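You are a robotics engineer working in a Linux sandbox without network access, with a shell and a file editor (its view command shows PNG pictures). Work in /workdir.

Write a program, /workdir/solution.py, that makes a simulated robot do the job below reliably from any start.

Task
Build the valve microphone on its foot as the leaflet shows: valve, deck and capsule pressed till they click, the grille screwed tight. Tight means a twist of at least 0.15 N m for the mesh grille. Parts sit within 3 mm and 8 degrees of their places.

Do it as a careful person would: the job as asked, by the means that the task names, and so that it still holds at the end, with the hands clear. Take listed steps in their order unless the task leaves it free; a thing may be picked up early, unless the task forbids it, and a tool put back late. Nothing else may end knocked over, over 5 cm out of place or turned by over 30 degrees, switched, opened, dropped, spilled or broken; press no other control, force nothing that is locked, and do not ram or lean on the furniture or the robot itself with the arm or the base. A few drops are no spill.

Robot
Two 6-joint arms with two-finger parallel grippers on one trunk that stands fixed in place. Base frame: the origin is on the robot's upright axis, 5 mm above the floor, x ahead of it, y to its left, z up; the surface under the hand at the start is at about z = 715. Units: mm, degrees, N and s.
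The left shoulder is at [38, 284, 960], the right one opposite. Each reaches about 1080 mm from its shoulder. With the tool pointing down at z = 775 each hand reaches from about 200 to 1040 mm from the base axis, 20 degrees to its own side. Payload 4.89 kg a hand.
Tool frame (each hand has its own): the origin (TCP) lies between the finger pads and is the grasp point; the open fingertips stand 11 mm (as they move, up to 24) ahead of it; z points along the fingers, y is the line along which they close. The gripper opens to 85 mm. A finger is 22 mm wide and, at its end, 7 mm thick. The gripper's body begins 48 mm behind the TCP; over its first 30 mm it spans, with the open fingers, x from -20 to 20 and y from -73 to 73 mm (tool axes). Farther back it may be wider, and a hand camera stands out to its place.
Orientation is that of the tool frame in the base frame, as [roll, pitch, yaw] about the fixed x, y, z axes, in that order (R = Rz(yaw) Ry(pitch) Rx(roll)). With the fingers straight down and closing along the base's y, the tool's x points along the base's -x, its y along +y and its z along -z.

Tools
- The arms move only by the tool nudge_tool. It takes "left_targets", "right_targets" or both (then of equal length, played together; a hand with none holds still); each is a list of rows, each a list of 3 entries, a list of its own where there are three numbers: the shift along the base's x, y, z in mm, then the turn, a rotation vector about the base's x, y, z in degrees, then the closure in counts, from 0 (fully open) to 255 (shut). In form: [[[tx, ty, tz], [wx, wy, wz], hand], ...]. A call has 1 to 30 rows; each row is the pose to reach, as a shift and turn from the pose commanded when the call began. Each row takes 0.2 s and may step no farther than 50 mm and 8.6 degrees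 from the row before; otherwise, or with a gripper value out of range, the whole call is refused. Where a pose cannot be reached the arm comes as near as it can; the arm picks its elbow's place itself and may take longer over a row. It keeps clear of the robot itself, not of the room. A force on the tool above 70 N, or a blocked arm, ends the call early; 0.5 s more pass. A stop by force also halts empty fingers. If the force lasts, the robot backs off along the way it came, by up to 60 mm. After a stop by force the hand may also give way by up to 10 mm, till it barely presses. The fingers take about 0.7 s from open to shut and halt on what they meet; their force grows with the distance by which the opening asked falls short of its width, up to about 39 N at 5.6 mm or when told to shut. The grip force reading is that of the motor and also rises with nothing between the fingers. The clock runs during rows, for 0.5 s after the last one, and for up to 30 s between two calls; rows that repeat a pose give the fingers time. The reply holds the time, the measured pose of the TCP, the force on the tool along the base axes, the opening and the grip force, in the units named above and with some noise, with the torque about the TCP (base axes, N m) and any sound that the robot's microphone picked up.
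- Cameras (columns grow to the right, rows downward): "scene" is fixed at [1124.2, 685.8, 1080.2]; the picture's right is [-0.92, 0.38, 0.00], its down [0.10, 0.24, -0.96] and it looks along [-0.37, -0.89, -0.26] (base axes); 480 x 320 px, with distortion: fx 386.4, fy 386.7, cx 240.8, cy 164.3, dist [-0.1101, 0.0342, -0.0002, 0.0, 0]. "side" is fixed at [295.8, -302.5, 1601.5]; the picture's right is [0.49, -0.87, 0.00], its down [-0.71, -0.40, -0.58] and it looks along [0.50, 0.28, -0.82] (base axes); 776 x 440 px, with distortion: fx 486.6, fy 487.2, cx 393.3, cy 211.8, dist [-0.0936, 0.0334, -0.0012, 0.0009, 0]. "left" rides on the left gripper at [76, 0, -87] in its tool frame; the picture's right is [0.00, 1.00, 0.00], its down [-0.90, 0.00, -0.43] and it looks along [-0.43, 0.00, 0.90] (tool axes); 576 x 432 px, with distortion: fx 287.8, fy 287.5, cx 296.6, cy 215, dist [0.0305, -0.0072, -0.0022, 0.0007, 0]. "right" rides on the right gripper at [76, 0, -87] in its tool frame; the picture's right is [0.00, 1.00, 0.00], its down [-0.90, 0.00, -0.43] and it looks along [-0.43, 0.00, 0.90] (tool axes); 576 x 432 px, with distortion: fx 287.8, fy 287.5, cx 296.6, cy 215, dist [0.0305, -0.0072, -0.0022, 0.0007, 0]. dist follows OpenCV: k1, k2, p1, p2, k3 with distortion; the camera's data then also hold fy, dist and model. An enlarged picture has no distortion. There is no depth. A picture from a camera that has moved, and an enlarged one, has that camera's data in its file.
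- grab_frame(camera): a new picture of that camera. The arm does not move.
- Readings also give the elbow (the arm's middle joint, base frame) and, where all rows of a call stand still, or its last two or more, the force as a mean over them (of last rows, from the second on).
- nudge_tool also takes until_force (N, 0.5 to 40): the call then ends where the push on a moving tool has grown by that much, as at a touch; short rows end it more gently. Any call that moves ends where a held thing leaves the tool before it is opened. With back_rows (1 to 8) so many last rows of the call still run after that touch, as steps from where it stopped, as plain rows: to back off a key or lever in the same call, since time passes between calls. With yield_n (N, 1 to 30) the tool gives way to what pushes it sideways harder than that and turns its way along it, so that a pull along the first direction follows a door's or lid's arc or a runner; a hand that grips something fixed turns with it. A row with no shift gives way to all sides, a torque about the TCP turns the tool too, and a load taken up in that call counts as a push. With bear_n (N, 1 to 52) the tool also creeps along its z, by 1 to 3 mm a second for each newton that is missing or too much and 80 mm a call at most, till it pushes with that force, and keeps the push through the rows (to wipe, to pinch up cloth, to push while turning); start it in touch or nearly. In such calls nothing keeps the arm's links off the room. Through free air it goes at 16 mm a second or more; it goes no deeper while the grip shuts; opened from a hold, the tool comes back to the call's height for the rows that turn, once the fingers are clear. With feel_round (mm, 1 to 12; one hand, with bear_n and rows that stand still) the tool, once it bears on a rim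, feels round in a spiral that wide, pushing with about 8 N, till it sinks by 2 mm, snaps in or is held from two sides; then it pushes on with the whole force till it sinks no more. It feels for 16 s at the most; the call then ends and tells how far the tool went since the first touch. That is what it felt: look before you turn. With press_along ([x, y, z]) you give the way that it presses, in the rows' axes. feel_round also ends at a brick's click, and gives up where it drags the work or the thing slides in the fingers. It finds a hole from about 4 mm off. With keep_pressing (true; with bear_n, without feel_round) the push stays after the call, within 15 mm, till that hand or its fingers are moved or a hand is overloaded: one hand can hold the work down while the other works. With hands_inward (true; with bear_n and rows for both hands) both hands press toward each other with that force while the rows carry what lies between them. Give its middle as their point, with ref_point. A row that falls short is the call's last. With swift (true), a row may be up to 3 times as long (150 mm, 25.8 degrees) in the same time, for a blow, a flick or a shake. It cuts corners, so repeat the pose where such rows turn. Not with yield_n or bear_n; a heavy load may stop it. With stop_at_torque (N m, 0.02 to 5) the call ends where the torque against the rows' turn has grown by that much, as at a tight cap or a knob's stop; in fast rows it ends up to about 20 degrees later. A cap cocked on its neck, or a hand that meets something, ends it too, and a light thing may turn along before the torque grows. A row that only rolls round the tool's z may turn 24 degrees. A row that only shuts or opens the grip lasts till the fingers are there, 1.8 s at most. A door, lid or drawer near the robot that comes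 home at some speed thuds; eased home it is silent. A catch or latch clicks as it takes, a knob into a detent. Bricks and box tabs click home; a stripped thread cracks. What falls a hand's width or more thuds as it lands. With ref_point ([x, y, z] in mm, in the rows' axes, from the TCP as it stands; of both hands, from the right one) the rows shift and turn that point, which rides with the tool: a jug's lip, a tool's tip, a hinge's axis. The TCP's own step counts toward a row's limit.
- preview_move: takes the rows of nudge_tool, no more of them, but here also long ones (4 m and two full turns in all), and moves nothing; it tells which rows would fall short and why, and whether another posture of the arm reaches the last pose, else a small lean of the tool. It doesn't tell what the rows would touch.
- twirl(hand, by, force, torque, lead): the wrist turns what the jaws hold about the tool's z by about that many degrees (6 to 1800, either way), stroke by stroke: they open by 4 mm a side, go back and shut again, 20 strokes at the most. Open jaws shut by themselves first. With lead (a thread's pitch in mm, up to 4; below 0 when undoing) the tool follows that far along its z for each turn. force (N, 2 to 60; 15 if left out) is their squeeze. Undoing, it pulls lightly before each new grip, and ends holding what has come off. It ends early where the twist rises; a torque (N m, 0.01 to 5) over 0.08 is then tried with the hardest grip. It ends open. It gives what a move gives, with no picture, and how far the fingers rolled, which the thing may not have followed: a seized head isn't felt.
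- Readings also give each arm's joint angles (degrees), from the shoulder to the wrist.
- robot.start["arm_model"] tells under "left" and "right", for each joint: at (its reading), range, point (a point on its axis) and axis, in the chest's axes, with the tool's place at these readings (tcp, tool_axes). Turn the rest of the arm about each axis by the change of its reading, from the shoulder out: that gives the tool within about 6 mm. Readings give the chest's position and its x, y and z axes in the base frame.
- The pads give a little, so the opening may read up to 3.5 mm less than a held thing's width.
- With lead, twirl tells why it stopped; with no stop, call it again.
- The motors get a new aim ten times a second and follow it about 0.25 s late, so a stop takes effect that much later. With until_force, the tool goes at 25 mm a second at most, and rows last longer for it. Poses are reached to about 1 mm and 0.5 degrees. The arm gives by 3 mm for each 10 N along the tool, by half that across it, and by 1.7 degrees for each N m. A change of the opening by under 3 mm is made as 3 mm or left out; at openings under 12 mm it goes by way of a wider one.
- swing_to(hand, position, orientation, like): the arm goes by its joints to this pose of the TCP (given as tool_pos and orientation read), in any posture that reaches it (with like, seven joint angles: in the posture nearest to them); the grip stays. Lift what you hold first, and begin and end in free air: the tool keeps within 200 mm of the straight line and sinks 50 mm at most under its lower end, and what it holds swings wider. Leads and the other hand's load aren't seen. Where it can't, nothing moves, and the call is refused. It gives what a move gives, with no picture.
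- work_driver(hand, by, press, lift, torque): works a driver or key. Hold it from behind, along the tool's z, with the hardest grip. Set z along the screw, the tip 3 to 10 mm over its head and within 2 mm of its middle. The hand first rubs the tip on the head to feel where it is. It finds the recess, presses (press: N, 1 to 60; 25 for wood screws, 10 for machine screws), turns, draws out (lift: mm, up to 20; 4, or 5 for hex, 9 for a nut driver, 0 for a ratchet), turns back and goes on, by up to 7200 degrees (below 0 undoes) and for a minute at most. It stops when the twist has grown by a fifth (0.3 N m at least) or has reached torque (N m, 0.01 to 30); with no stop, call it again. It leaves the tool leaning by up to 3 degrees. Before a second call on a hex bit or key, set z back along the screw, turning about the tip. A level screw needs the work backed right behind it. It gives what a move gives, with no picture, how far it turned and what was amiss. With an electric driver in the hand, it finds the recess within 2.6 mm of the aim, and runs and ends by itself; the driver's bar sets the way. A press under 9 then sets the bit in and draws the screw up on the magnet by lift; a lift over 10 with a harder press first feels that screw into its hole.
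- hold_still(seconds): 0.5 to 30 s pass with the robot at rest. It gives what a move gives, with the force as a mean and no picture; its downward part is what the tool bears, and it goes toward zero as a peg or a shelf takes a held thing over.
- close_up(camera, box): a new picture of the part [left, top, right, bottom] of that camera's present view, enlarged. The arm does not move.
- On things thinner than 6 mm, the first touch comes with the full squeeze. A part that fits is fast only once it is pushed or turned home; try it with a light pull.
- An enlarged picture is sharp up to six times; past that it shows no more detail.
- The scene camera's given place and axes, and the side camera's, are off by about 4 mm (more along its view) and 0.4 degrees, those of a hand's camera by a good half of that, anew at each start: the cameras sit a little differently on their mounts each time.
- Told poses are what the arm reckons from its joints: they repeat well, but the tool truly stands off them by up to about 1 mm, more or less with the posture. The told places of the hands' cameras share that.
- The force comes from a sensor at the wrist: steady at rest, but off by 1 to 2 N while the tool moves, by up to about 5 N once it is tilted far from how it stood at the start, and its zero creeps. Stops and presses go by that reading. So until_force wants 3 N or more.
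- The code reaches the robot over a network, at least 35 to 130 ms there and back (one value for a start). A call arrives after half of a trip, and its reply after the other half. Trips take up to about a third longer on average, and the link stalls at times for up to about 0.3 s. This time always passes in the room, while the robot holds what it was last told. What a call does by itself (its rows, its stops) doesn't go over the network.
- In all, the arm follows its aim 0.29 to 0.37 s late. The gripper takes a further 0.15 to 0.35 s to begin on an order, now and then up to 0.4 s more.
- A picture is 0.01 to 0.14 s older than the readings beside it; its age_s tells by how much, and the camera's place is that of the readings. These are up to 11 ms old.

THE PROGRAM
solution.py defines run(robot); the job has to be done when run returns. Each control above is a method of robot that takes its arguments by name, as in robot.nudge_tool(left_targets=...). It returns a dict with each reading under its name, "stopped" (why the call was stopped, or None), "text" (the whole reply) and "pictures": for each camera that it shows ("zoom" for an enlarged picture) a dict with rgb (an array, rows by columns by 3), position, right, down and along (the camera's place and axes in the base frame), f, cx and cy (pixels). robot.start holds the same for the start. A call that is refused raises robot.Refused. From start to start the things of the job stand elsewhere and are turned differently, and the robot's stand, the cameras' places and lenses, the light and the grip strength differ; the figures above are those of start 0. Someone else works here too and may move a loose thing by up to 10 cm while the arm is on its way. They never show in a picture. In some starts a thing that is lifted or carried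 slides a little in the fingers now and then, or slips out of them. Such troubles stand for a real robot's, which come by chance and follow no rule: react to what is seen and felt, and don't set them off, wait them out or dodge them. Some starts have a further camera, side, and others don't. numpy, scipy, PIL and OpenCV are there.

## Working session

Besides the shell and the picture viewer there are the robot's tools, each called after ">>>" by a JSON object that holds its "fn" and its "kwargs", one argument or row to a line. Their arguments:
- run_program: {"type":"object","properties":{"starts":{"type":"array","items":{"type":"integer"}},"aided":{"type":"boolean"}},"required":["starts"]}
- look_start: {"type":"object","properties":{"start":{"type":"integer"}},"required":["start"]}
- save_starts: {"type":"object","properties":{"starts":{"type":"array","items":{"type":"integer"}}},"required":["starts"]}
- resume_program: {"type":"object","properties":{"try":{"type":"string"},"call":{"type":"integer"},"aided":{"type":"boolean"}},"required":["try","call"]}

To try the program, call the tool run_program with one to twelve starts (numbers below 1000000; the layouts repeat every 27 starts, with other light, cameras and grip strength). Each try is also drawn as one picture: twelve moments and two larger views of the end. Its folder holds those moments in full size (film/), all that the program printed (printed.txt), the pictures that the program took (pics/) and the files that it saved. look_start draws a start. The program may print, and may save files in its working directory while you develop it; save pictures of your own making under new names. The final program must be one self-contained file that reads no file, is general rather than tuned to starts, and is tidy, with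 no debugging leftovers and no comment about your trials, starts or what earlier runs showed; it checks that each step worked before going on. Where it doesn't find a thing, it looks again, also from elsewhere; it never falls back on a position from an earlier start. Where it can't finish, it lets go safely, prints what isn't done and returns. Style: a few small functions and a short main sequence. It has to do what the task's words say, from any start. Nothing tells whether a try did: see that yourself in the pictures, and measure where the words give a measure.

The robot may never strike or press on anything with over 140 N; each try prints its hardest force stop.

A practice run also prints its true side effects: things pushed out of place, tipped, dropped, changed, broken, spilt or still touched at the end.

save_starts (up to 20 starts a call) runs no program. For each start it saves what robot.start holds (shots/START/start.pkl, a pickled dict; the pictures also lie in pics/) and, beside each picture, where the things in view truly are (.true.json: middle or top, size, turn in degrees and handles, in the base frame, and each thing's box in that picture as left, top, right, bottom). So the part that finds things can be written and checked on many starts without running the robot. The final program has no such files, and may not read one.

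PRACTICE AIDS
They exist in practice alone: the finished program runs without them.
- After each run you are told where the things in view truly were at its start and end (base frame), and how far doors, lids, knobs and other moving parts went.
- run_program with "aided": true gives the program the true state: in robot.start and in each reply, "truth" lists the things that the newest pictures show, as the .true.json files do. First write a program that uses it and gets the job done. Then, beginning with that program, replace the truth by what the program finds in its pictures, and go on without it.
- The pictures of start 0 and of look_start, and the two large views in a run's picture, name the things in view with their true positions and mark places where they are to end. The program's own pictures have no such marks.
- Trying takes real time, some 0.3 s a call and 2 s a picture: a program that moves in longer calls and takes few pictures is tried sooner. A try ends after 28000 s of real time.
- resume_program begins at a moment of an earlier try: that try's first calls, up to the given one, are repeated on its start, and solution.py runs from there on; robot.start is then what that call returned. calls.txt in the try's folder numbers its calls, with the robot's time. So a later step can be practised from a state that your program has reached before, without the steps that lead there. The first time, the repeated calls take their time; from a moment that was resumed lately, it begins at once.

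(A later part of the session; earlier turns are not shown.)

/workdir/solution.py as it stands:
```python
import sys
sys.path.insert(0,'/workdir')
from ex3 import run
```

```bash
cd /workdir && cat src/p2_shapes.py src/p3_fit.py
```

```text
# ---------------------------------------------------------------- the parts' shapes

# Each part is a few turned bodies at nominal size, upright as it is built in: (x of the body's axis,
# whether it is opaque, profile). A profile lists (radius, height, 1 for a sharp edge).
RODS = (15.2, -15.2)
BODIES = {
    'foot': [(0, True, [(0, 0, 0), (57.9, 0, 1), (57.9, 10.85, 1), (14, 17, 0), (11.5, 17, 0), (11.5, 38, 0),
                        (24, 38, 1), (24, 44.06, 1), (20.18, 44.06, 1), (20.18, 49.33, 1), (12.59, 49.33, 1),
                        (12.59, 56.96, 1), (11.17, 56.96, 1), (11.17, 49.33, 1), (0, 49.33, 0)]),
             *[(x, True, [(0, 49, 0), (2.11, 49, 0), (2.11, 133.02, 1), (1.29, 134.1, 1), (0, 134.1, 0)])
               for x in RODS]],
    'can': [(0, True, [(0, 0, 0), (9.6, 0, 1), (10.54, 1.1, 1), (10.54, 21.5, 1), (9.6, 22.6, 1), (6.91, 22.6, 1),
                       (0, 22.6, 0)])],
    'card': [(0, True, [(0, 0, 0), (19.67, 0, 1), (19.67, 2.82, 1), (11.8, 2.82, 1), (11.8, 13.89, 1),
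                        (9.11, 13.89, 1), (9.11, 2.82, 1), (0, 2.82, 0)]),
             *[(x, False, [(2.65, 2.82, 1)]) for x in RODS]],
    'valve': [(0, True, [(0, 0, 0), (8, 0, 0), (8.93, 1.1, 1), (8.93, 12.1, 1), (5.44, 12.1, 0), (5.44, 35, 0),
                         (7.78, 35, 0), (7.78, 37.45, 1), (0, 37.45, 0)]),
              (0, False, [(0, 13, 0), (8.9, 13, 0), (8.9, 37, 0), (7, 42, 0), (0, 44.8, 0)])],
    'deck': [(0, True, [(0, 0, 0), (19.75, 0, 1), (19.75, 9.73, 1), (19.75, 17.65, 1), (5.18, 17.65, 1),
                        (5.18, 9.73, 1), (0, 9.73, 0)]),
             *[(x, False, [(2.5, 0, 1)]) for x in RODS]],
    'capsule': [(0, True, [(0, 0, 0), (3.9, 0, 1), (4.95, 1.1, 1), (4.95, 7.4, 1), (14.95, 7.4, 1),
                           (14.95, 18.15, 1), (13.97, 19.3, 1), (11.34, 19.3, 1), (0, 19.3, 0)])],
    'ring': [(0, True, [(20.6, 0, 1), (24.2, 0, 1), (24.2, 9.8, 1), (20.6, 9.8, 1), (20.6, 0, 0)])],
    'tube': [(0, True, [(20.6, 0, 1), (24, 0, 1), (24, 83.5, 1), (20.6, 83.5, 1), (20.6, 0, 0)])],
    'grille': [(0, True, [(20, 0, 1), (24.28, 0, 1), (24.28, 10.2, 1), (24.28, 39.7, 1), (21.95, 45.4, 1),
                          (12, 49.6, 0), (0, 50, 0), (0, 42, 0), (20, 42, 0), (20, 0, 0)])],
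    'foam': [(0, True, [(24.8, 0, 1), (29.47, 0, 1), (29.47, 35.8, 1), (27, 43.8, 0), (18.9, 49.8, 0), (0, 52, 0),
                        (0, 44, 0), (24.8, 42, 0), (24.8, 0, 0)])],
    'holder': [(0, True, [(6, 0, 0), (12, 0, 1), (12, 9.5, 1), (6, 9.5, 1), (6, 0, 0)])],
}


class Lathe:
    """One turned body."""

    def __init__(self, x, opaque, profile, size):
        self.x, self.opaque, self.profile = x * size, opaque, np.array(profile) * (size, size, 1)
        corners = (self.profile[:, :2] + (0, 100)) * 4
        section = cv2.fillPoly(np.zeros((1400, 680), np.uint8), [np.round(corners * 8).astype(np.int32)], 1, shift=3)
        self.field = (cv2.distanceTransform(1 - section, cv2.DIST_L2, 5)
                      - cv2.distanceTransform(section, cv2.DIST_L2, 5) + section) / 4

    def distance(self, points):
        """From the surface, below zero inside; about 100 for all that is far away."""
        row = np.clip(points[..., 2] * 4 + 400.5, 0, 1399).astype(int)
        column = np.minimum(np.hypot(points[..., 0] - self.x, points[..., 1]) * 4 + 0.5, 679).astype(int)
        return self.field[row, column]

    def outline(self, eye):
        """Points and directions along the sharp edges, and along the contour as seen from eye."""
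        rows = []
        for r, z, sharp in self.profile:
            if sharp:
                n = int(np.clip(4 * r, 20, 80))
                rows += [(r, z, a, 0, 0, 1) for a in np.arange(n) * 2 * np.pi / n]
        distance, bearing = np.hypot(eye[0] - self.x, eye[1]), np.arctan2(eye[1], eye[0] - self.x)
        for (r, z, _), (dr, dz, _) in zip(self.profile, np.diff(self.profile, axis=0)):
            if dz > 1.5 and abs(r + dr / dz * (eye[2] - z)) < distance:
                aside = np.arccos((r + dr / dz * (eye[2] - z)) / distance)
                n = int(np.clip(dz / 1.5, 2, 30))
                rows += [(r + k * dr, z + k * dz, bearing + a, dr, dz, 0)
                         for a in (aside, -aside) for k in (np.arange(n) + 0.5) / n]
        r, z, a, dr, dz, around = np.reshape(rows, (-1, 6)).T
        cos, sin = np.cos(a), np.sin(a)
        return np.stack([np.c_[self.x + r * cos, r * sin, z],
                         unit(np.c_[dr * cos - around * sin, dr * sin + around * cos, dz])], 1)


class Part:
    """A thing of the job: its shape, and its pose (under its middle, z along its axis) once that is known."""

    def __init__(self, name, size, pose=None):
        self.name, self.size, self.pose, self.swell = name, size, pose, 0
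        self.bodies = [Lathe(*body, size) for body in BODIES[name]]
        corners = np.vstack([body.profile[:, :2] for body in self.bodies])
        self.radius, self.height = corners.max(0)
        self.reach = np.hypot(self.radius, self.height / 2)
        self.rim = np.array([(r * np.cos(a), r * np.sin(a), z) for r, z in self.bodies[0].profile[:, :2] if r
                             for a in np.arange(16) * np.pi / 8])

    @property
    def middle(self):
        return self.pose[:3, 3] + self.pose[:3, 2] * self.height / 2

    def distance(self, points):
        local = apply(inv(self.pose), points)
        return np.min([body.distance(local) for body in self.bodies], 0)

    def hides(self, points, eye):
        """Which points the part hides from eye; both are given in its own frame."""
        way = unit(eye - points)
        nearest = dot(UP * self.height / 2 - points, way)
        depth = np.linspace(np.maximum(nearest - self.reach, 0.7), np.maximum(nearest + self.reach, 0.7), 80)
        ray = points + depth[..., None] * way
        return np.any([(body.distance(ray) < -0.2).any(0) for body in self.bodies if body.opaque], 0)

    def edges(self, eye):
        """The edges that show from eye, both in the part's own frame."""
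        edges = np.vstack([body.outline(eye) for body in self.bodies])
        return edges[~self.hides(edges[:, 0], eye)]


def pad_edges(side):
    """Edges of a fully open finger's pad that its camera sees, in the tool frame."""
    lines = np.array([[(-10.69, 42.5, 6), (-10.69, 42.5, -22)], [(-6, 42.5, 11), (6, 42.5, 11)],
                      [(9.7, 44, 9.72), (9.7, 49, 9.72)], [(10.69, 49.42, 6), (10.69, 49.42, -24)],
                      [(10.69, 44.38, 6), (10.69, 44.38, -24)], [(10.69, 44.5, -25.89), (10.69, 49, -25.89)]])
    return np.array([(a + k * (b - a), unit(b - a)) for a, b in lines * (1, side, 1) for k in np.linspace(0, 1, 14)])


@functools.lru_cache(maxsize=None)
def hand_balls(width):
    """The hand at this opening as balls (x, y, z, radius) in the tool frame."""
    half, tip = width / 2, fingertip(width)
    knuckle = 54 + width / 8
    bars = [(7.5, (half + 3.5, tip - 3.5), (half + 3.5, tip - 34), 3.5),
            (5.5, (half + 6, tip - 11), (half + 6, tip - 36), 5.7),
            (8, (half + 10, tip - 42), (half + 10, tip - 42), 7.5),
            (14, (half + 7, tip - 46), (13, -72), 6.5),
            (5, (half + 16, tip - 45), (knuckle, -52), 10.5),
            (5, (knuckle, -52), (knuckle - 5, -78), 11),
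            (5, (knuckle - 5, -78), (30, -80), 11),
            (14, (3, -55), (14, -55), 7)]
    balls = [(x, side * y, z, r) for wide, a, b, r in bars for side in (1, -1)
             for x in np.linspace(-wide, wide, int(2 * wide / r / 1.3) + 2)
             for y, z in np.linspace(a, b, int(norm(np.subtract(a, b)) / r / 1.1) + 1)]
    body = [(0, 0, -80, 26), (0, 0, -103, 40), (0, 0, -130, 44), (45, 0, -118, 12), (60, 0, -110, 12)]
    camera = [(x, y, z, 14) for x, z in ((73, -100), (86, -94)) for y in (-4, 4)]
    return np.array(balls + body + camera)


# ---------------------------------------------------------------- fitting shapes to pictures

class View:
    """An undistorted picture of a hand's camera."""

    def __init__(self, picture, tool, eye):
        self.rgb, self.f, self.centre = picture['rgb'], picture['f'], np.array([picture['cx'], picture['cy']])
        self.tool, self.pose = tool, tool @ eye
        self.size = np.array(self.rgb.shape[1::-1])
        self.tone = cv2.GaussianBlur(np.sqrt(self.rgb.astype('f4') + 8), (0, 0), 1.0)

    def pixels(self, seen):
        return self.centre + self.f * seen[..., :2] / seen[..., 2:]

    def shows(self, pixels, margin=3):
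        return ((pixels > margin) & (pixels < self.size - 1 - margin)).all(-1)

    def trace(self, relative, edges):
        """Pixels and normals of the edges of a model with this pose relative to the camera."""
        pixels = self.pixels(apply(relative, edges[:, 0]))
        along = unit(self.pixels(apply(relative, edges[:, 0] + 0.1 * edges[:, 1])) - pixels)
        return pixels, along[:, ::-1] * (1, -1)

    def grain(self, blur):
        """How strong the edges are and which way they run, as a vector of twice their angle."""
        dx, dy = cv2.Sobel(self.tone, -1, 1, 0) / 8, cv2.Sobel(self.tone, -1, 0, 1) / 8
        xx, yy, xy = dot(dx, dx), dot(dy, dy), dot(dx, dy)
        return cv2.GaussianBlur(np.dstack([xx - yy, 2 * xy]) / (xx + yy + 0.15 ** 2)[..., None], (0, 0), blur)

    def best_shift(self, pixels, normals, reach):
        """The shift of at most reach pixels that lays a traced outline best on the picture's edges."""
        reach, shown = int(reach), self.shows(pixels)
        (u, v), (nu, nv) = np.round(pixels[shown]).astype(int).T, normals[shown].T
        stencil = np.zeros((*self.rgb.shape[:2], 2), 'f4')
        np.add.at(stencil, (v, u), np.c_[nu * nu - nv * nv, 2 * nu * nv])
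        grain = cv2.copyMakeBorder(self.grain(2), reach, reach, reach, reach, cv2.BORDER_CONSTANT)
        return np.array(cv2.minMaxLoc(cv2.matchTemplate(grain, stencil, cv2.TM_CCORR))[3]) - reach

    def snap(self, pixels, normals, reach):
        """For each point, the distance along its normal to the likeliest edge, and that edge's strength."""
        t = np.arange(-int(2.5 * reach) - 3, int(2.5 * reach) + 4.0)
        lines = pixels[:, None] + normals[:, None] * t[:, None]
        tone = sum(cv2.remap(self.tone, (lines + k * normals[:, None, ::-1] * (1, -1)).astype('f4'), None,
                             cv2.INTER_LINEAR, borderMode=cv2.BORDER_REPLICATE) for k in (-1.5, 0, 1.5))
        slope = norm(tone[:, 2:] - tone[:, :-2], axis=2) / 6
        before, peak, after, t = slope[:, :-2], slope[:, 1:-1], slope[:, 2:], t[2:-2]
        strength = (peak >= before) * (peak > after) * peak ** 2 / (peak ** 2 + 0.25 ** 2)
        best = np.arange(len(pixels)), (strength * np.exp(-0.5 * (t / reach) ** 2)).argmax(1)
        exact = 0.5 * (before - after)[best] / np.minimum((before - 2 * peak + after)[best], -1e-6)
        return t[best[1]] + np.clip(exact, -1, 1), strength[best] * self.shows(pixels)


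def solve(errors, x, weights, spread, tolerance):
    """A few robust Gauss-Newton steps that make errors(x) small; spread is what x may plausibly be."""
    for _ in range(3):
        error = errors(x)
        slopes = np.array([(errors(x + d) - error) / 1e-3 for d in np.eye(len(x)) * 1e-3])
        weighted = slopes * weights / (1 + (error / tolerance) ** 2)
        x = x - np.linalg.solve(weighted @ slopes.T + np.diag(spread ** -2.0), weighted @ error + x / spread ** 2)
    return x


def align(sights, place, spread, slack=0, reaches=(0.8, 0.5, 0.3, 0.2)):
    """Find the parameters x that lay the models' edges on those of the pictures.

    sights lists (view, edges) and place(x) each model's pose relative to that camera. The models may
    be up to slack mm off at first. Gives x, and for each sight the share of its edges that are found.
    """
    spread = np.array(spread, float)
    x = np.zeros(len(spread))
    for reach in ([slack] if slack else []) + list(reaches):
        marks, weights, found = [], [], []
        for (view, edges), relative in zip(sights, place(x)):
            pixels, normals = view.trace(relative, edges)
            per_mm = view.f / np.median(apply(relative, edges[:, 0])[:, 2])
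            if reach is slack:
                offset, strength = normals @ view.best_shift(pixels, normals, slack * per_mm), view.shows(pixels)
            else:
                offset, strength = view.snap(pixels, normals, max(reach * per_mm, 1.3))
            marks.append((pixels + normals * offset[:, None], normals))
            weights.append(strength * min(1, 100 / len(edges)) * (0.1 if reach is slack else 3))
            found.append((strength * (abs(offset) < max(0.25 * per_mm, 1.2))).sum() / max(view.shows(pixels).sum(), 1))

        def errors(x):
            return np.concatenate([dot(view.pixels(apply(relative, edges[:, 0])) - mark, normals) for
                                   (view, edges), relative, (mark, normals) in zip(sights, place(x), marks)])
        x = solve(errors, x, np.concatenate(weights), spread, 50 if reach is slack else 0.6 + 2 * reach)
    return x, np.array(found)


def grown(percent):
    return np.diag([1 + percent / 100] * 3 + [1])


def visible_edges(part, view, hiders=(), width=None):
    """The part's edges that neither the hiders nor the view's own fingers, at this opening, hide."""
    eye = view.pose[:3, 3:].T
    edges = part.edges(apply(inv(part.pose), eye)[0])
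    points = apply(part.pose, edges[:, 0])
    shown = view.shows(view.pixels(apply(inv(view.pose), points)), -20)
    for other in hiders:
        if other is not part:
            shown &= ~other.hides(apply(inv(other.pose), points), apply(inv(other.pose), eye)[0])
    if width is not None:
        balls = hand_balls(round(width))[:-9]
        centres, way = apply(view.tool, balls[:, :3]) - eye, unit(points - eye)
        along = np.minimum(way @ centres.T, norm(points - eye, axis=1)[:, None])
        shown &= (dot(centres, centres) - 2 * along * (way @ centres.T) + along ** 2 > balls[:, 3] ** 2).all(1)
    return edges[shown]


def locate(part, views, spread, axes=np.eye(3), slack=0, hiders=(), width=None):
    """Correct the part's pose from the views; spread tells how far it may shift along and turn about the axes.

    Gives the share of its edges that the pictures bear out.
    """
    pivot, start = frame(part.middle, axes), part.pose
    sights = [(view, visible_edges(part, view, hiders, width)) for view in views]
    sights = [sight for sight in sights if len(sight[1]) > 10]
    if not sights:
        return 0
    cameras, rest = np.array([inv(view.pose) @ pivot for view, _ in sights]), inv(pivot) @ start
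    x, found = align(sights, lambda x: cameras @ (step(x) @ grown(part.swell + x[6]) @ rest), spread, slack)
    part.pose, part.swell = pivot @ step(x) @ rest, part.swell + x[6]
    return found.mean()


def calibrate_by_pads(arm):
    """Find how the hand's camera truly sits, from the open fingers' pads."""
    arm.open_to(85)
    arm.pad_sights = [(arm.look(apply(arm.pose, np.array([[0, 46 * side, -8]]))[0], 27), pad_edges(side))
                      for side in (1, -1)]
    x, found = align(arm.pad_sights, lambda x: [inv(arm.told_eye @ step(x))] * 2, [2, 2, 2, 0.25, 0.25, 0.25], 7)
    arm.eye = arm.told_eye @ step(x)
    return found.mean()


def calibrate_on_foot(arm, foot, views):
    """Fit the camera's mount, the foot's pose and the parts' size to views from several sides."""
    sights = [(view, visible_edges(foot, view, width=85)) for view in views] + arm.pad_sights
    tools = np.array([inv(view.tool) @ foot.pose for view in views])

    def place(x):
        eye = inv(arm.eye @ step(x[:6]))
        return [*(eye @ tools @ step(x[6:12]) @ grown(x[12])), eye, eye]
    x, found = align(sights, place, [1, 1, 1, 0.3, 0.3, 0.3, 3, 3, 3, 0.1, 0.1, 3, 2], reaches=(1.5, 1, 0.6, 0.4, 0.3, 0.3))
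    arm.eye = arm.eye @ step(x[:6])
    return Part('foot', foot.size * (1 + x[12] / 100), foot.pose @ step(x[6:12])), found.mean()
```

```bash
cd /workdir && cat src/p5_plan.py dev.py ex1.py mk.py
```

```text
# ---------------------------------------------------------------- keeping clear

ARM_RADII = (62, 58, 56, 46, 46, 46, 45)


def robot_balls(side, joints, width, load=None):
    """Centres and radii of the balls that make up an arm, with the points of a load in its tool frame."""
    poses, points = chain(side, joints)
    hand = hand_balls(round(width))
    if load is not None:
        hand = np.vstack([hand, np.c_[load, np.zeros(len(load))]])
    centres, radii = [apply(poses, hand[:, :3])], [hand[:, 3]]
    for k, n in enumerate((2, 10, 4, 11, 4, 3, 4)):
        share = np.linspace(0, 1, n)[:, None]
        centres.append(points[..., k, None, :] * (1 - share) + points[..., k + 1, None, :] * share)
        radii.append(np.full(n, ARM_RADII[k]))
    return np.concatenate(centres, -2), np.concatenate(radii)


class World:
    """What is known of the bench: its height, the board, the parts and whatever else stands there."""

    def __init__(self, arms):
        self.arms, self.parts, self.table, self.board, self.clutter = arms, {}, 740, None, None

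    def floor(self, points):
        """Distance from the table top and the board."""
        height = points[..., 2] - self.table
        if self.board is None:
            return height
        pose, half = self.board
        beyond = norm(np.maximum(abs(apply(inv(pose), points)[..., :2]) - half, 0), axis=-1)
        above = points[..., 2] - pose[2, 3]
        return np.minimum(height, np.where(above > 0, np.hypot(beyond, above), np.where(beyond > 0, beyond, above)))

    def clearance(self, arm, joints, width, load=None, ignore=()):
        """The least distance from the arm at these joint angles to anything else."""
        reachable = ~np.isnan(joints).any(-1)
        centres, radii = robot_balls(arm.side, joints[reachable], width, load)
        distance = self.floor(centres)
        if self.clutter:
            distance = np.minimum(distance, self.clutter.distance(centres))
        for part in self.parts.values():
            if part.pose is not None and part not in ignore:
                near = norm(centres - part.middle, axis=-1) < part.reach + radii + 30
                distance[near] = np.minimum(distance[near], part.distance(centres[near]))
        for other in self.arms:
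            if other is not arm:
                large = radii > 20
                theirs, sizes = robot_balls(other.side, other.joints, 85)
                gaps = norm(centres[:, large, None] - theirs[sizes > 10], axis=-1) - sizes[sizes > 10] - 50
                distance[:, large] = np.minimum(distance[:, large], gaps.min(-1))
        result = np.full(reachable.shape, -99.0)
        result[reachable] = (distance - radii).min(-1)
        return result


def joint_line(start, goal):
    return np.linspace(start, goal, int(abs(goal - start) @ (1, 1, 0.7, 0.4, 0.4, 0.2) / 2) + 2)


def route(world, arm, goal, load=None, ignore=()):
    """Joint angles along a clear way to the goal pose."""
    start, end = joints_for(arm.side, arm.pose), joints_for(arm.side, goal)
    start = arm.joints if np.isnan(start).any() else start
    if np.isnan(end).any():
        raise Trouble('a pose is out of reach')
    margins = world.clearance(arm, np.array([start, end]), arm.width, load, ignore) - 1

    def clear(way):
        travelled = np.linspace(0, len(way) * 4, len(way))
        wanted = np.minimum(20, np.minimum(margins[0] + travelled / 3, margins[1] + travelled[::-1] / 3))
        return (world.clearance(arm, way, arm.width, load, ignore) > wanted).all()
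    random = np.random.default_rng(0)
    for k in range(200):
        rise = min(40 * k, 200)
        detours = [shift(*random.normal(size=3) * (k > 5) * min(3 * k, 120)) @ shift(z=rise) @ pose
                   for pose in (arm.pose, goal)]
        corners = [start, *(q for q in joints_for(arm.side, np.array(detours)) if k and not np.isnan(q).any()), end]
        way = np.vstack([joint_line(a, b) for a, b in zip(corners, corners[1:])])
        if clear(way):
            return way
    raise Trouble('no clear way for the %s arm' % arm.name)


def travel(world, arm, goal, load=None, ignore=()):
    """Take the tool to the goal through free air; gives the last reply."""
    way = route(world, arm, goal, load, ignore)
    fine = chain(arm.side, np.vstack([np.linspace(a, b, 4)[1:] for a, b in zip(way, way[1:])]))[0]
    rows = [arm.pose]
    for pose, following in zip(fine, fine[1:]):
        move, rotation = difference(rows[-1], following)
        if norm(move) > 42 or norm(rotation) > 8:
            rows.append(pose)
    return arm.follow(rows[1:] + [goal])


# ---------------------------------------------------------------- grasps

# For each part: the radius that the pads hold, and the heights on it down to which they may reach.
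HOLDS = {'can': (10.54, (9.5, 14.8)), 'card': (11.8, (4.2,)), 'valve': (8.93, (18,)), 'deck': (19.75, (2.5,)),
         'capsule': (14.95, (8.6,)), 'ring': (24.2, (1.4,)), 'tube': (24, (55, 30)), 'grille': (24.28, (14,)),
         'foam': (29.47, (14,))}


def grasp(part, low, bearing, tilt):
    """The tool's pose in the part's frame, with the pads' lowest point at height low."""
    tip = fingertip(2 * HOLDS[part.name][0] * part.size)
    corner = 7.5 * np.clip(tilt / 30, -1, 1)
    depth = 3.5 + 6 * np.clip((abs(tilt) - 50) / 40, 0, 1)
    return shift(z=low * part.size + 3.5) @ turn(z=bearing) @ DOWN @ turn(y=-tilt) @ shift(-corner, 0, depth - tip)
import os,re,pickle,glob,json,numpy as np,cv2
import mic
from mic import *
np.set_printoptions(suppress=True,linewidth=200,precision=2)
def start_no(): return int(re.search(r'start(\d+)',os.getcwd()).group(1))
def short(n): return {'windscreen':'foam'}.get(n.split()[-1],n.split()[-1])
def truth_of(s):
    th={}
    for f in glob.glob(f'/workdir/shots/{s}/pics/*.true.json'):
        for t in json.load(open(f))['things']: th[short(t['name'])]=t
    f=f'/workdir/runs/008_start{s}/out.pkl'
    if os.path.exists(f):
        for k,t in pickle.load(open(f,'rb'))[0].items(): th.setdefault(short(k),t)
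    if s in(7,15): th['foot']['centre']=list(th['foot']['centre']);th['foot']['size']=[{7:118,15:112}[s]]
    return th
N=[0]
def show(view,parts,tag,hiders=(),width=None):
    im=(np.sqrt(view.rgb[...,::-1]/255)*255).astype('u1').copy()
    for p in parts:
        e=visible_edges(p,view,hiders,width)
        if len(e)==0: continue
        uv,n=view.trace(inv(view.pose)@p.pose,e)
        for q in uv: cv2.circle(im,tuple(np.round(q*16).astype(int).clip(-9999,99999).tolist()),10,(0,255,0),-1,cv2.LINE_AA,4)
    cv2.putText(im,tag,(3,14),0,.5,(0,255,255),1)
    os.makedirs('dbg',exist_ok=True);N[0]+=1;cv2.imwrite(f'dbg/{N[0]:03d}_{tag.split()[0]}.jpg',im)
def aim(arm,point,axes,distance):
    "tool pose with these axes whose camera looks at point"
    return frame(point-axes[:3,:3]@(arm.eye[:3,3]+distance*arm.eye[:3,2]),axes[:3,:3])
class Count:
    "robot proxy that knows the time of the last reply"
    def __init__(s,r): s.r=r;s.start=r.start;s.Refused=r.Refused;s.n=0
    def __getattr__(s,k):
        f=getattr(s.r,k)
        def g(**a): s.n+=1;return f(**a)
        return g
def save(robot,world,tag,*more):
    r=robot.hold_still(seconds=.5)
    for a in world.arms: a.robot=None
    os.makedirs('/workdir/ck',exist_ok=True)
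    pickle.dump((world,more),open(f'/workdir/ck/{start_no()}_{r["time"]}.pkl','wb'))
    for a in world.arms: a.robot=robot
    print('CHECKPOINT',tag,'call',robot.n,'t',r['time'],flush=True)
def load(robot):
    t=robot.start['time'];f=min(glob.glob(f'/workdir/ck/{start_no()}_*.pkl'),key=lambda f:abs(float(f[:-4].split('_')[-1])-t))
    print('loaded',f,t);world,more=pickle.load(open(f,'rb'))
    for a in world.arms: a.robot=robot;a.read(robot.start)
    return world,more
from dev import *
SEAT={'can':(49.33,57),'card':(71.9,134.1),'valve':(74.7,85.8),'deck':(129.1,134.1),'capsule':(139.4,146.8),'ring':(44.06,146.8),'tube':(53.86,146.8),'grille':(137.4,147),'foam':(147,182)}
def say(arm,r,tag):
    t=r['text'];extra=[l for l in t.split('\n') if not re.match(r'(time|left|right|chest|stopped)',l)]
    print(f"   {tag}: t={r['time']} z={arm.pose[2,3]:.2f} F={arm.force} M={arm.torque} w={arm.width} {(r['stopped'] or '')[:75]} {extra}",flush=True)
def ok(r):
    if r['stopped']: raise Trouble(r['stopped'])
def plan(world,arm,part,seat,keyed):
    best=None;w=2*HOLDS[part.name][0]*part.size;B=np.arange(0,360,15)
    for low in HOLDS[part.name][1]:
      for tilt in (0,15,-15,30,-30,42,-45,-60,-75,-90):
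        G=np.array([grasp(part,low,b,tilt) for b in B]);sc=[]
        for P,o,ways in((part.pose,14,(lambda T:T,lambda T:T@shift(z=-50),lambda T:shift(z=50)@T)),(seat,8,(lambda T:T,lambda T:T@shift(z=-30),lambda T:T@shift(z=-70),lambda T:shift(z=30)@T,lambda T:shift(z=100)@T))):
            q=joints_for(arm.side,np.array([f(P@G) for f in ways]))
            c=np.minimum(world.clearance(arm,q,w+o,ignore=[part]).min(0),world.clearance(arm,q[:1],w,ignore=[part])[0])
            sc.append(np.where(c>0.3,np.nan_to_num(abs(q[0,:,5]))/30-np.minimum(c,6),1e3))
        C=sc[0][:,None]+sc[1][None]+abs(tilt)/5
        if keyed: C=C+1e3*((B[:,None]-B[None])%180!=0)
        i,j=np.unravel_index(C.argmin(),C.shape)
        if best is None or C[i,j]<best[0]: best=C[i,j],G[i],B[j]-B[i],(low,tilt,B[i],B[j])
    print(part.name,'plan',best[0],best[3])
    if best[0]>500: raise Trouble('no plan')
    return best[1],seat@turn(z=best[2]),w
def setup(robot,name='left'):
    T=truth_of(start_no());arms=[Arm(robot,h) for h in SIDES];world=World(arms);arm=[a for a in arms if a.name==name][0]
    print('pads',calibrate_by_pads(arm),difference(arm.told_eye,arm.eye))
    other=[a for a in arms if a is not arm][0];ok(other.move(frame([450,other.side*330,1080])@DOWN))
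    f=T['foot'];foot=Part('foot',f['size'][0]/116,frame(f['centre'][:2]+[f['foot_top_z'][0]])@turn(z=f['yaw']))
    world.table=foot.pose[2,3]-12;world.parts['foot']=foot;views=[]
    for yaw in(-100,-30,30,100):
        ok(travel(world,arm,aim(arm,foot.middle,turn(z=yaw)@DOWN,290)));views.append(arm.look(foot.middle,85))
    print(locate(foot,views,[3,3,3,.1,.1,2,1e-3],slack=5))
    for k in range(2):
        foot,found=calibrate_on_foot(arm,foot,views)
        for v in views: v.pose=v.tool@arm.eye
        print('foot',found,foot.size,foot.pose[:3,3],difference(arm.told_eye,arm.eye))
    for v in views: show(v,[foot],'foot')
    world.parts['foot']=foot;world.table=foot.pose[2,3]-12;world.board=(foot.pose@shift(y=25),np.array([215,123]))
    for n in SEAT:
        p=Part(n,foot.size);t=T[n];p.pose=frame(t['centre'])@turn(z=t['yaw'])@turn(x=t['tilt'])@shift(z=-p.height/2);world.parts[n]=p
    return world,arm,other
def pick(world,arm,part,seat):
    G,seat,w=plan(world,arm,part,seat,part.name in('card','deck'));views=[];spin=3 if part.name=='card' else .01
    arm.open_to(w+14)
    ready=part.pose@G@shift(z=-60)
    for a in (100,-100,70,-70,40,-40):
        side=frame(part.middle)@turn(z=a)@frame(-part.middle)@ready
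        if world.clearance(arm,joints_for(arm.side,side[None]),arm.width)[0]>8: break
    else: side=aim(arm,part.middle,ready@turn(x=25),200)
    for T in(side,ready):
        ok(travel(world,arm,shift(z=5)@T));arm.ease(T);views.append(arm.look(part.middle,part.reach+8))
    p0=part.pose
    print('  pre',a,locate(part,views,[3,3,3,.3,.3,spin,1],slack=4,width=arm.width),difference(p0,part.pose),part.swell)
    for v in views: show(v,[part],part.name+'_pre',width=arm.width)
    ok(arm.move(part.pose@G@shift(z=-15)));ok(arm.move(part.pose@G,mm=2.5,until_force=6))
    arm.look();held=inv(arm.pose)@part.pose
    say(arm,arm.open_to(0 if part.name!='foam' else w-8),'grip')
    ok(arm.move(shift(z=50)@arm.pose));return held,seat,w
def inhand(arm,part,held,tag):
    part.pose=arm.pose@held;v=arm.look(part.middle,part.reach+6);part.pose=arm.pose@held
    y,z=arm.pose[:3,1],part.pose[:3,2];axes=np.c_[np.cross(y,z),y,z];spin=3 if part.name=='card' else .01
    s=locate(part,[v],[1,.5,.3,.2,1,spin,.3],axes=Rotation.from_matrix(axes).as_matrix(),slack=2.5,width=arm.width);h=inv(arm.pose)@part.pose
    print('  inhand',s,difference(held,h),part.swell);show(v,[part],part.name+tag,width=arm.width);return h
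def above(world,arm,part,held,seat,built):
    foot=world.parts['foot'];s=foot.size;rel=inv(foot.pose)@seat;z0=SEAT[part.name][0];top=max(p.pose[2,3]+p.height for p in built)-seat[2,3]
    ok(travel(world,arm,seat@shift(z=top+20)@inv(held),load=apply(held,part.rim),ignore=[part]))
    for k,dz in enumerate((top+12,(SEAT[part.name][1]-z0)*s+6)):
        ok(arm.ease(foot.pose@rel@shift(z=dz)@inv(held),until_force=5))
        held=inhand(arm,part,held,'_held')
        v=arm.look(foot.pose[:3,3]+UP*50,75);part.pose=arm.pose@held;p0=foot.pose
        print('  foot',locate(foot,[v],[1,1,.7,.05,.05,1,.1],slack=2,hiders=built+[part],width=arm.width),difference(p0,foot.pose))
        for p in built[1:]: p.pose=foot.pose@inv(p0)@p.pose
        show(v,built+[part],part.name+'_foot',built+[part],arm.width)
    return held,foot.pose@rel
def run(robot):
    robot=Count(robot)
    if robot.start['time']>1:
        world,(arm,other,built,*state)=load(robot)
    else:
        world,arm,other=setup(robot);built=[world.parts['foot']];state=None
    foot=built[0];s=foot.size
    for n in list(SEAT)[len(built)-1:]:
        part=world.parts[n]
        if state: held,seat,w=state;state=None
        else:
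            held,seat,w=pick(world,arm,part,foot.pose@shift(z=SEAT[n][0]*s))
            held=inhand(arm,part,held,'_lift')
            held,seat=above(world,arm,part,held,seat,built)
            if n in('valve','deck','capsule','ring','tube','grille','foam'): save(robot,world,n,arm,other,built,held,seat,w)
        def depth(): return ((arm.pose@held)[:3,3]-foot.pose[:3,3])[2]/s,((arm.pose@held)[:2,3]-foot.pose[:2,3])
        say(arm,arm.move(seat@shift(z=(SEAT[n][1]-SEAT[n][0])*s+3)@inv(held)),'hover')
        r=arm.move(seat@shift(z=-6)@inv(held),mm=2.5,until_force=4);say(arm,r,'touch %.2f %s'%depth())
        if n in('valve','deck','capsule'):
            for f in (8,16,24,32):
                r=arm.follow([arm.pose]*8,bear_n=f,press_along=[0,0,-1]);say(arm,r,'bear %.2f %s'%depth())
                if 'snap' in r['text'] or r['stopped']: break
        if n=='grille':
            save(robot,world,'twirl',arm,other,built,held,seat,w)
            for k in range(3):
                r=arm.read(robot.twirl(hand=arm.name,by=720,force=25,torque=0.2,lead=1));say(arm,r,'twirl %.2f %s'%depth())
                if 'twist' in r['text']: break
            arm.closure=int((85-arm.width)*3)
        part.pose=seat
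        say(arm,arm.open_to(w+8),'open');ok(arm.move(arm.pose@shift(z=-50)));ok(arm.move(shift(z=40)@arm.pose));built.append(part)
        v=arm.look(part.middle,part.reach+15);p0=part.pose
        print('  seated',locate(part,[v],[.3,.3,4,.3,.3,.01,.3],slack=4,hiders=built,width=arm.width),(inv(foot.pose)@part.pose)[:3,3]/s);show(v,[part],n+'_seated',built,arm.width)
        part.pose=seat
import glob,sys
src=''.join(open(f).read() for f in sorted(glob.glob('/workdir/src/p*.py')))
open('/workdir/mic.py','w').write(src)
if 'final' in sys.argv: open('/workdir/solution.py','w').write(src)
print(src.count('\n'),'lines')
```

View /workdir/start0/pics/000_side.png

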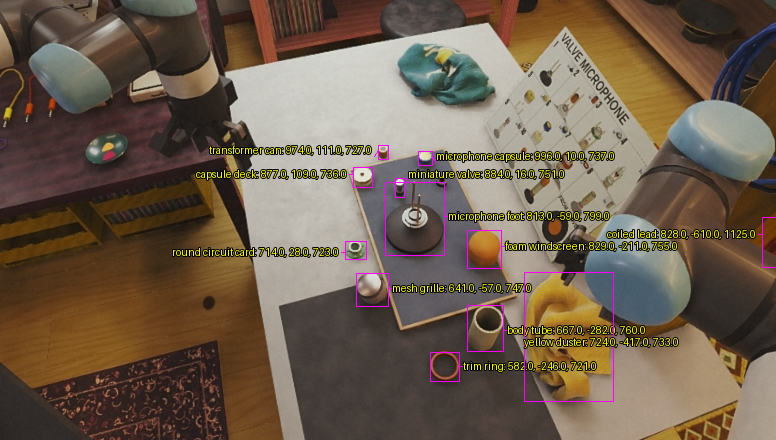

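```bash
cd /workdir && cat ex3.py lay.py top.py mont.py; ls runs shots v | head -150; cat shots/0/pics/*left*.true.json | head -c 2500
```

```text
from ex1 import *
def run(robot):
    robot=Count(robot);world,(arm,other,built,held,seat,w)=load(robot)
    foot=built[0];s=foot.size;n=list(SEAT)[len(built)-1];part=world.parts[n]
    def depth(): return ((arm.pose@held)[:3,3]-foot.pose[:3,3])[2]/s,((arm.pose@held)[:2,3]-foot.pose[:2,3])
    def footyaw():
        v=arm.look(foot.pose[:3,3]+UP*50,75)
    total=0;print(arm.joints)
    def roll(a,rate,**k):
        n=int(np.ceil(abs(a)/rate));return arm.follow([arm.pose@turn(z=a*i/n) for i in range(1,n+1)],**k)
    sg=None
    for k in range(6):
        q=arm.joints[5]
        if sg is None:
            r=roll(10,10);sg=np.sign(arm.joints[5]-q);q=arm.joints[5];total+=10;print('sg',sg)
        else:
            arm.open_to(w+8);roll(-(160+sg*q),23);arm.open_to(0);q=arm.joints[5]
        left=min(160-sg*q,1060-total)
        for j in range(4):
            q0=arm.joints[5];r=roll(left/4,23,bear_n=3,stop_at_torque=.08);total+=abs(arm.joints[5]-q0);say(arm,r,'run %d %.2f %s'%(total,*depth()))
            if r['stopped']: break
        if r['stopped'] or total>1050: break
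    arm.open_to(w+8);roll(-(160+sg*arm.joints[5]),23);arm.open_to(0)
    save(robot,world,'tight',arm,other,built,held,seat,w)
    for k in range(50):
        q0=arm.joints[5];r=arm.follow([arm.pose@turn(z=a) for a in (2,4,6,6)],bear_n=15);total+=abs(arm.joints[5]-q0);say(arm,r,'slow %d %.2f %s'%(total,*depth()))
        if r['stopped'] or 'heard' in r['text'] or abs(arm.torque[2])>.9: break
import json,glob,pickle,numpy as np,sys
for s in map(int,sys.argv[1:]):
    st=pickle.load(open(f'shots/{s}/start.pkl','rb'))
    th={}
    for f in glob.glob(f'shots/{s}/pics/*.true.json'):
        for t in json.load(open(f))['things']: th[t['name']]=t
    print('== start',s,s%27,list(st['pictures']),st['left_tool_pos'],st['right_tool_pos'],[ (k,np.round(p['position']).tolist(),p['rgb'].shape[:2],p['f']) for k,p in st['pictures'].items() if k in('scene','side')], st['pictures']['left']['rgb'].shape,st['pictures']['left']['f'])
    print('   ','; '.join(f"{n.split()[-1]} {[int(x) for x in th[n]['centre']]} {th[n].get('size',[0])[0]} t{th[n].get('tilt')}" for n in sorted(th) if n.split()[-1] in('tube','can','capsule','foot','grille')))
import json,glob,pickle,numpy as np,sys,cv2
from mont import mont
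def proj(c,P):
    d=P-c['position'];z=d@c['along'];x=d@c['right']/z;y=d@c['down']/z
    k1,k2,p1,p2,_=c.get('dist',[0]*5);r2=x*x+y*y;k=1+k1*r2+k2*r2*r2
    u=c['cx']+c['f']*(x*k+2*p1*x*y+p2*(r2+2*x*x));v=c['cy']+c.get('fy',c['f'])*(y*k+p1*(r2+2*y*y)+2*p2*x*y)
    bad=(z<10)|(r2>2.2);return np.where(bad,-9,u),np.where(bad,-9,v)
def truth(s):
    th={}
    for f in glob.glob(f'shots/{s}/pics/*.true.json'):
        for t in json.load(open(f))['things']: th[t['name'].split()[-1]]=t
    return th
if __name__=='__main__':
  ims=[]
  for s in map(int,sys.argv[1:]):
    st=pickle.load(open(f'shots/{s}/start.pkl','rb'));th=truth(s)
    z=th['valve']['foot_top_z'][0]-12
    X,Y=np.meshgrid(np.arange(1350,0,-3.),np.arange(900,-900,-3.),indexing='ij')
    P=np.stack([X,Y,X*0+z],-1);c=st['pictures']['side'];u,v=proj(c,P)
    im=cv2.remap(c['rgb'][...,::-1].copy(),u.astype('f4'),v.astype('f4'),1)
    px=lambda p:(int((900-p[1])/3),int((1350-p[0])/3))
    for x in range(0,1400,200): cv2.line(im,px((x,900)),px((x,-900)),(90,90,90),1)
    for y in range(-800,900,200): cv2.line(im,px((0,y)),px((1350,y)),(90,90,90),1)
    for b in (420,-420): cv2.circle(im,px((60,b)),20,(0,0,255),2);cv2.circle(im,px((60,b)),int(926/3),(0,0,255),1)
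    if 'lead' in th: cv2.circle(im,px(th['lead']['centre']),4,(255,0,0),-1)
    cv2.putText(im,str(s),(5,25),0,.9,(0,255,0),2)
    ims.append(im)
  mont(ims,'v/a.png',3)
import sys,cv2,numpy as np
def mont(files,out,cols=3,w=None,label=True):
    ims=[cv2.imread(f) if isinstance(f,str) else f for f in files]
    if w: ims=[cv2.resize(i,(w,int(i.shape[0]*w/i.shape[1])),interpolation=cv2.INTER_AREA if w<i.shape[1] else cv2.INTER_CUBIC) for i in ims]
    H=max(i.shape[0] for i in ims);W=max(i.shape[1] for i in ims)
    rows=(len(ims)+cols-1)//cols
    M=np.zeros((rows*H,cols*W,3),np.uint8)
    for k,i in enumerate(ims):
        r,c=divmod(k,cols);M[r*H:r*H+i.shape[0],c*W:c*W+i.shape[1]]=i
        if label and isinstance(files[k],str):
            t='/'.join(files[k].split('/')[-3:]).replace('pics/','').replace('.png','')
            cv2.putText(M,t,(c*W+3,r*H+14),0,0.45,(0,255,0),1)
    cv2.imwrite(out,M)
if __name__=='__main__':
    mont(sys.argv[4:],sys.argv[1],int(sys.argv[2]),int(sys.argv[3]) or None)
runs:
002_start0
003_start0
005_start0
006_start3
007_start15
008_start15
008_start2
008_start7
009_start2
010_start15
010_start7
011_start15
012_start15
012_start7
013_start7
014_start15
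015_start15

shots:
0
1
10
1001
1002
1003
1004
1005
1006
1007
1008
1009
1010
11
12
13
14
15
16
17
18
19
2
27
28
29
3
32
35
36
4
5
54
55
56
59
6
7
8
9

v:
a.png
b.png
c.png
{"time_s": 0.0, "things": [{"name": "transformer can", "centre": [974.0, 111.0, 727.0], "size": [23.0, 23.0, 24.0], "yaw": -136.0, "tilt": 0, "foot_top_z": [715.0, 739.0], "box": [245, 328, 259, 346]}, {"name": "round circuit card", "centre": [714.0, 28.0, 723.0], "size": [43.0, 43.0, 15.0], "yaw": -38.0, "tilt": 0, "foot_top_z": [715.0, 730.0], "box": [172, 195, 202, 221]}, {"name": "trim ring", "centre": [582.0, -246.0, 721.0], "size": [52.0, 52.0, 11.0], "yaw": 54.0, "tilt": 0, "foot_top_z": [715.0, 726.0]}, {"name": "body tube", "centre": [667.0, -282.0, 760.0], "size": [52.0, 52.0, 90.0], "yaw": 162.0, "tilt": 0, "foot_top_z": [715.0, 805.0]}, {"name": "foam windscreen", "centre": [829.0, -211.0, 755.0], "size": [63.0, 63.0, 56.0], "yaw": -53.0, "tilt": 0, "foot_top_z": [727.0, 783.0], "box": [1, 258, 69, 309]}, {"name": "miniature valve", "centre": [884.0, 16.0, 751.0], "size": [19.0, 19.0, 48.0], "yaw": -134.0, "tilt": 0, "foot_top_z": [727.0, 775.0]}, {"name": "capsule deck", "centre": [877.0, 109.0, 736.0], "size": [43.0, 43.0, 19.0], "yaw": 45.0, "tilt": 0, "foot_top_z": [727.0, 746.0], "box": [233, 286, 260, 314]}, {"name": "microphone capsule", "centre": [996.0, 10.0, 737.0], "size": [32.0, 32.0, 21.0], "yaw": 98.0, "tilt": 0, "foot_top_z": [727.0, 748.0], "box": [187, 342, 207, 361]}, {"name": "mesh grille", "centre": [641.0, -57.0, 747.0], "size": [52.0, 52.0, 54.0], "yaw": 158.0, "tilt": 14, "foot_top_z": [714.0, 781.0], "box": [72, 145, 134, 188]}, {"name": "coiled lead", "centre": [828.0, -610.0, 1125.0], "size": [165.0, 197.0, 25.0], "yaw": -44.0, "tilt": 90, "foot_top_z": [1027.0, 1224.0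]}, {"name": "yellow duster", "centre": [724.0, -417.0, 733.0], "corners": [[626.0, -439.0, 717.0], [715.0, -520.0, 716.0], [864.0, -372.0, 729.0], [790.0, -334.0, 730.0]], "top_z": 780.0, "own_corners": [[660.0, -485.0, 716.0], [721.0, -399.0, 716.0], [838.0, -393.0, 716.0], [715.0, -520.0, 716.0]], "lies_open": 0.3}, {"name": "microphone foot", "centre": [813.0, -59.0, 799.0], "size": [125.0, 125.0, 144.0], "yaw": -134.0, "tilt": 0, "foot_top_z": [727.0, 871.0], "box": [65, 232, 179, 344]}]}
```

```bash
cd /workdir && python3 mont.py v/a.png 4 480 $(for s in 0 1 2 3 5 6; do echo shots/$s/pics/*_left.png shots/$s/pics/*_right.png; done) && python3 lay.py $(seq 0 19) | cut -c1-420
```

```text
== start 0 0 ['scene', 'right', 'left', 'side'] [613.3, 195.2, 1023.3] [663.5, -403.7, 1039.9] [('scene', [1124.0, 686.0, 1080.0], (320, 480), 386.4), ('side', [296.0, -302.0, 1602.0], (440, 776), 486.6)] (432, 576, 3) 287.8
    tube [667, -282, 760] 52.0 t0; grille [641, -57, 747] 52.0 t14; capsule [996, 10, 737] 32.0 t0; foot [813, -59, 799] 125.0 t0; can [974, 111, 727] 23.0 t0
== start 1 1 ['scene', 'right', 'left', 'side'] [546.8, 371.3, 1026.0] [369.4, -118.8, 1033.0] [('scene', [1358.0, 808.0, 1140.0], (320, 480), 388.5), ('side', [1331.0, 800.0, 1856.0], (440, 776), 559.5)] (432, 576, 3) 287.8
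    tube [629, 13, 779] 47.0 t0; grille [659, 107, 763] 47.0 t0; capsule [919, 235, 736] 29.0 t0; can [813, 197, 737] 21.0 t0
== start 2 2 ['scene', 'right', 'left', 'side'] [651.1, 418.4, 1004.3] [546.4, -128.6, 1040.5] [('scene', [760.0, 1050.0, 1153.0], (320, 480), 367.0), ('side', [1249.0, 412.0, 1604.0], (440, 776), 404.4)] (432, 576, 3) 287.8
    tube [797, -22, 757] 45.0 t0; grille [713, -22, 741] 45.0 t0; capsule [954, 306, 726] 28.0 t0; foot [767, 225, 792] 110.0 t0; can [950, 403, 727] 20.0 t90
== start 3 3 ['scene', 'right', 'left', 'side'] [608.6, 262.6, 1079.6] [351.0, -165.8, 1010.0] [('scene', [1181.0, 682.0, 1286.0], (320, 480), 390.8), ('side', [1520.0, 990.0, 1965.0], (440, 776), 559.5)] (432, 576, 3) 287.8
    tube [506, -44, 769] 50.0 t0; grille [509, 50, 751] 50.0 t0; capsule [888, -99, 748] 31.0 t0; foot [766, 24, 807] 121.0 t0; can [679, -178, 737] 22.0 t0
== start 4 4 ['scene', 'right', 'left', 'side'] [560.9, -15.8, 1033.6] [355.0, -434.5, 1028.6] [('scene', [1492.0, 64.0, 1266.0], (320, 480), 373.8), ('side', [1438.0, 142.0, 1867.0], (440, 776), 559.5)] (432, 576, 3) 287.8
    tube [548, -258, 765] 49.0 t0; grille [613, -351, 760] 49.0 t0; capsule [989, -411, 744] 31.0 t0; can [958, -489, 733] 22.0 t90
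== start 5 5 ['scene', 'right', 'left', 'side'] [541.2, 463.0, 1050.2] [549.6, -106.9, 983.9] [('scene', [764.0, 1101.0, 1179.0], (320, 480), 390.8), ('side', [44.0, 118.0, 1480.0], (440, 776), 559.5)] (432, 576, 3) 287.8
    tube [783, 117, 765] 46.0 t0; grille [605, 71, 738] 46.0 t180; capsule [1020, 452, 723] 29.0 t0; can [925, 124, 736] 20.0 t0
== start 6 6 ['scene', 'right', 'left', 'side'] [541.7, 143.4, 988.9] [403.6, -249.0, 1092.5] [('scene', [1590.0, 130.0, 1164.0], (320, 480), 357.4), ('side', [1216.0, 252.0, 1641.0], (440, 776), 434.8)] (432, 576, 3) 287.8
    tube [620, -146, 782] 47.0 t0; grille [550, -33, 753] 47.0 t90; capsule [832, -189, 751] 29.0 t0; foot [802, -85, 807] 112.0 t0; can [966, -173, 752] 21.0 t0
== start 7 7 ['scene', 'right', 'left', 'side'] [497.2, 505.2, 1002.9] [560.2, -24.6, 987.5] [('scene', [816.0, 1835.0, 1476.0], (320, 480), 390.8), ('side', [906.0, 916.0, 1533.0], (440, 776), 473.0)] (432, 576, 3) 287.8
    tube [766, 122, 774] 49.0 t0; grille [654, 98, 745] 49.0 t0; capsule [950, 129, 729] 31.0 t0; can [757, 416, 731] 22.0 t0
== start 8 8 ['scene', 'right', 'left', 'side'] [530.5, 180.9, 1016.1] [606.1, -343.9, 1077.2] [('scene', [1023.0, 694.0, 1231.0], (320, 480), 366.6), ('side', [-88.0, -92.0, 1383.0], (440, 776), 559.5)] (432, 576, 3) 287.8
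    tube [565, -302, 736] 45.0 t90; grille [454, -116, 738] 45.0 t180; capsule [866, 144, 723] 28.0 t0; foot [735, -67, 789] 108.0 t0; can [865, -214, 725] 20.0 t0
== start 9 9 ['scene', 'right', 'left', 'side'] [665.0, 49.2, 990.2] [569.7, -383.0, 1061.0] [('scene', [1076.0, 552.0, 1171.0], (320, 480), 388.5), ('side', [156.0, -217.0, 1526.0], (440, 776), 559.5)] (432, 576, 3) 287.8
    tube [648, -274, 761] 44.0 t0; grille [557, -132, 734] 44.0 t0; capsule [924, 6, 724] 28.0 t90; foot [736, -131, 784] 107.0 t0; can [970, -68, 733] 20.0 t0
== start 10 10 ['scene', 'right', 'left', 'side'] [658.4, 140.6, 992.9] [711.9, -362.9, 982.9] [('scene', [142.0, -570.0, 1228.0], (320, 480), 390.8), ('side', [928.0, 646.0, 1323.0], (440, 776), 521.8)] (432, 576, 3) 287.8
    tube [649, -283, 768] 49.0 t0; grille [658, -182, 750] 49.0 t0; capsule [678, 26, 723] 30.0 t36; foot [729, -79, 793] 118.0 t0; can [970, -45, 724] 22.0 t0
== start 11 11 ['scene', 'right', 'left', 'side'] [526.5, 193.0, 1029.9] [354.9, -156.2, 1008.1] [('scene', [122.0, 536.0, 1144.0], (320, 480), 373.7), ('side', [1538.0, 187.0, 1766.0], (440, 776), 559.5)] (432, 576, 3) 287.8
    tube [655, -203, 785] 50.0 t0; grille [503, -124, 756] 50.0 t0; capsule [1013, -162, 740] 31.0 t0; can [966, -25, 741] 22.0 t90
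== start 12 12 ['scene', 'right', 'left', 'side'] [571.5, 550.0, 1094.6] [560.3, 14.0, 1034.1] [('scene', [1350.0, 972.0, 1145.0], (320, 480), 371.7), ('side', [1208.0, 1059.0, 1856.0], (440, 776), 559.5)] (432, 576, 3) 287.8
    tube [708, 166, 780] 46.0 t0; grille [663, 235, 763] 46.0 t0; capsule [1017, 378, 748] 29.0 t0; can [1015, 276, 737] 21.0 t90
== start 13 13 ['scene', 'right', 'left', 'side'] [541.4, 146.9, 1041.8] [655.7, -310.2, 1036.3] [('scene', [-97.0, -55.0, 1185.0], (320, 480), 390.8), ('side', [863.0, 923.0, 1589.0], (440, 776), 559.5)] (432, 576, 3) 287.8
    tube [589, -281, 761] 47.0 t0; grille [652, -244, 756] 47.0 t0; capsule [861, 12, 741] 29.0 t0; foot [789, -117, 797] 114.0 t0; can [858, 97, 730] 21.0 t0
== start 14 14 ['scene', 'right', 'left', 'side'] [556.3, 68.3, 1063.7] [370.0, -296.1, 990.4] [('scene', [1678.0, 518.0, 1349.0], (320, 480), 390.8), ('side', [1913.0, 372.0, 1909.0], (440, 776), 559.5)] (432, 576, 3) 287.8
    tube [639, -278, 780] 49.0 t0; grille [633, -173, 763] 49.0 t0; capsule [950, -299, 747] 30.0 t0; can [997, -200, 736] 21.0 t90
== start 15 15 ['scene', 'right', 'left', 'side'] [542.3, 354.2, 1060.8] [553.6, -88.5, 1026.0] [('scene', [704.0, 1093.0, 1256.0], (320, 480), 390.8), ('side', [86.0, 5.0, 1575.0], (440, 776), 559.5)] (432, 576, 3) 287.8
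    tube [808, 107, 763] 46.0 t0; grille [610, 114, 736] 46.0 t0; capsule [770, 296, 732] 29.0 t0; can [958, 145, 733] 20.0 t0
== start 16 16 ['scene', 'right', 'left', 'side'] [553.2, 90.9, 993.8] [438.0, -436.1, 1000.5] [('scene', [14.0, 121.0, 1246.0], (320, 480), 368.6), ('side', [1306.0, 355.0, 1336.0], (440, 776), 557.1)] (432, 576, 3) 287.8
    tube [546, -308, 751] 47.0 t90; grille [572, -222, 753] 47.0 t0; capsule [1043, -151, 738] 29.0 t0; can [966, -395, 751] 21.0 t0
== start 17 17 ['scene', 'right', 'left', 'side'] [559.7, 226.5, 1054.8] [643.3, -447.5, 1056.8] [('scene', [1066.0, 993.0, 1371.0], (320, 480), 390.8), ('side', [121.0, -118.0, 1567.0], (440, 776), 559.5)] (432, 576, 3) 287.8
    tube [598, -281, 756] 51.0 t0; grille [656, -174, 751] 51.0 t0; capsule [845, 173, 722] 32.0 t0; can [847, -113, 736] 23.0 t0
== start 18 18 ['scene', 'right', 'left', 'side'] [577.8, 501.8, 1015.2] [557.3, -61.4, 1059.5] [('scene', [1210.0, 929.0, 1233.0], (320, 480), 359.4), ('side', [1443.0, 1342.0, 1910.0], (440, 776), 559.5)] (432, 576, 3) 287.8
    tube [658, 71, 766] 48.0 t0; grille [733, 41, 760] 48.0 t0; capsule [851, 366, 734] 30.0 t0; can [933, 418, 735] 21.0 t90
== start 19 19 ['scene', 'right', 'left', 'side'] [638.4, 188.3, 1027.3] [538.1, -326.0, 987.0] [('scene', [1196.0, 1015.0, 1304.0], (320, 480), 390.8), ('side', [172.0, -260.0, 1570.0], (440, 776), 559.5)] (432, 576, 3) 287.8
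    tube [665, -37, 768] 49.0 t0; grille [647, -196, 744] 49.0 t15; capsule [898, -125, 735] 31.0 t0; foot [805, -14, 793] 119.0 t0; can [999, 49, 736] 22.0 t0
```

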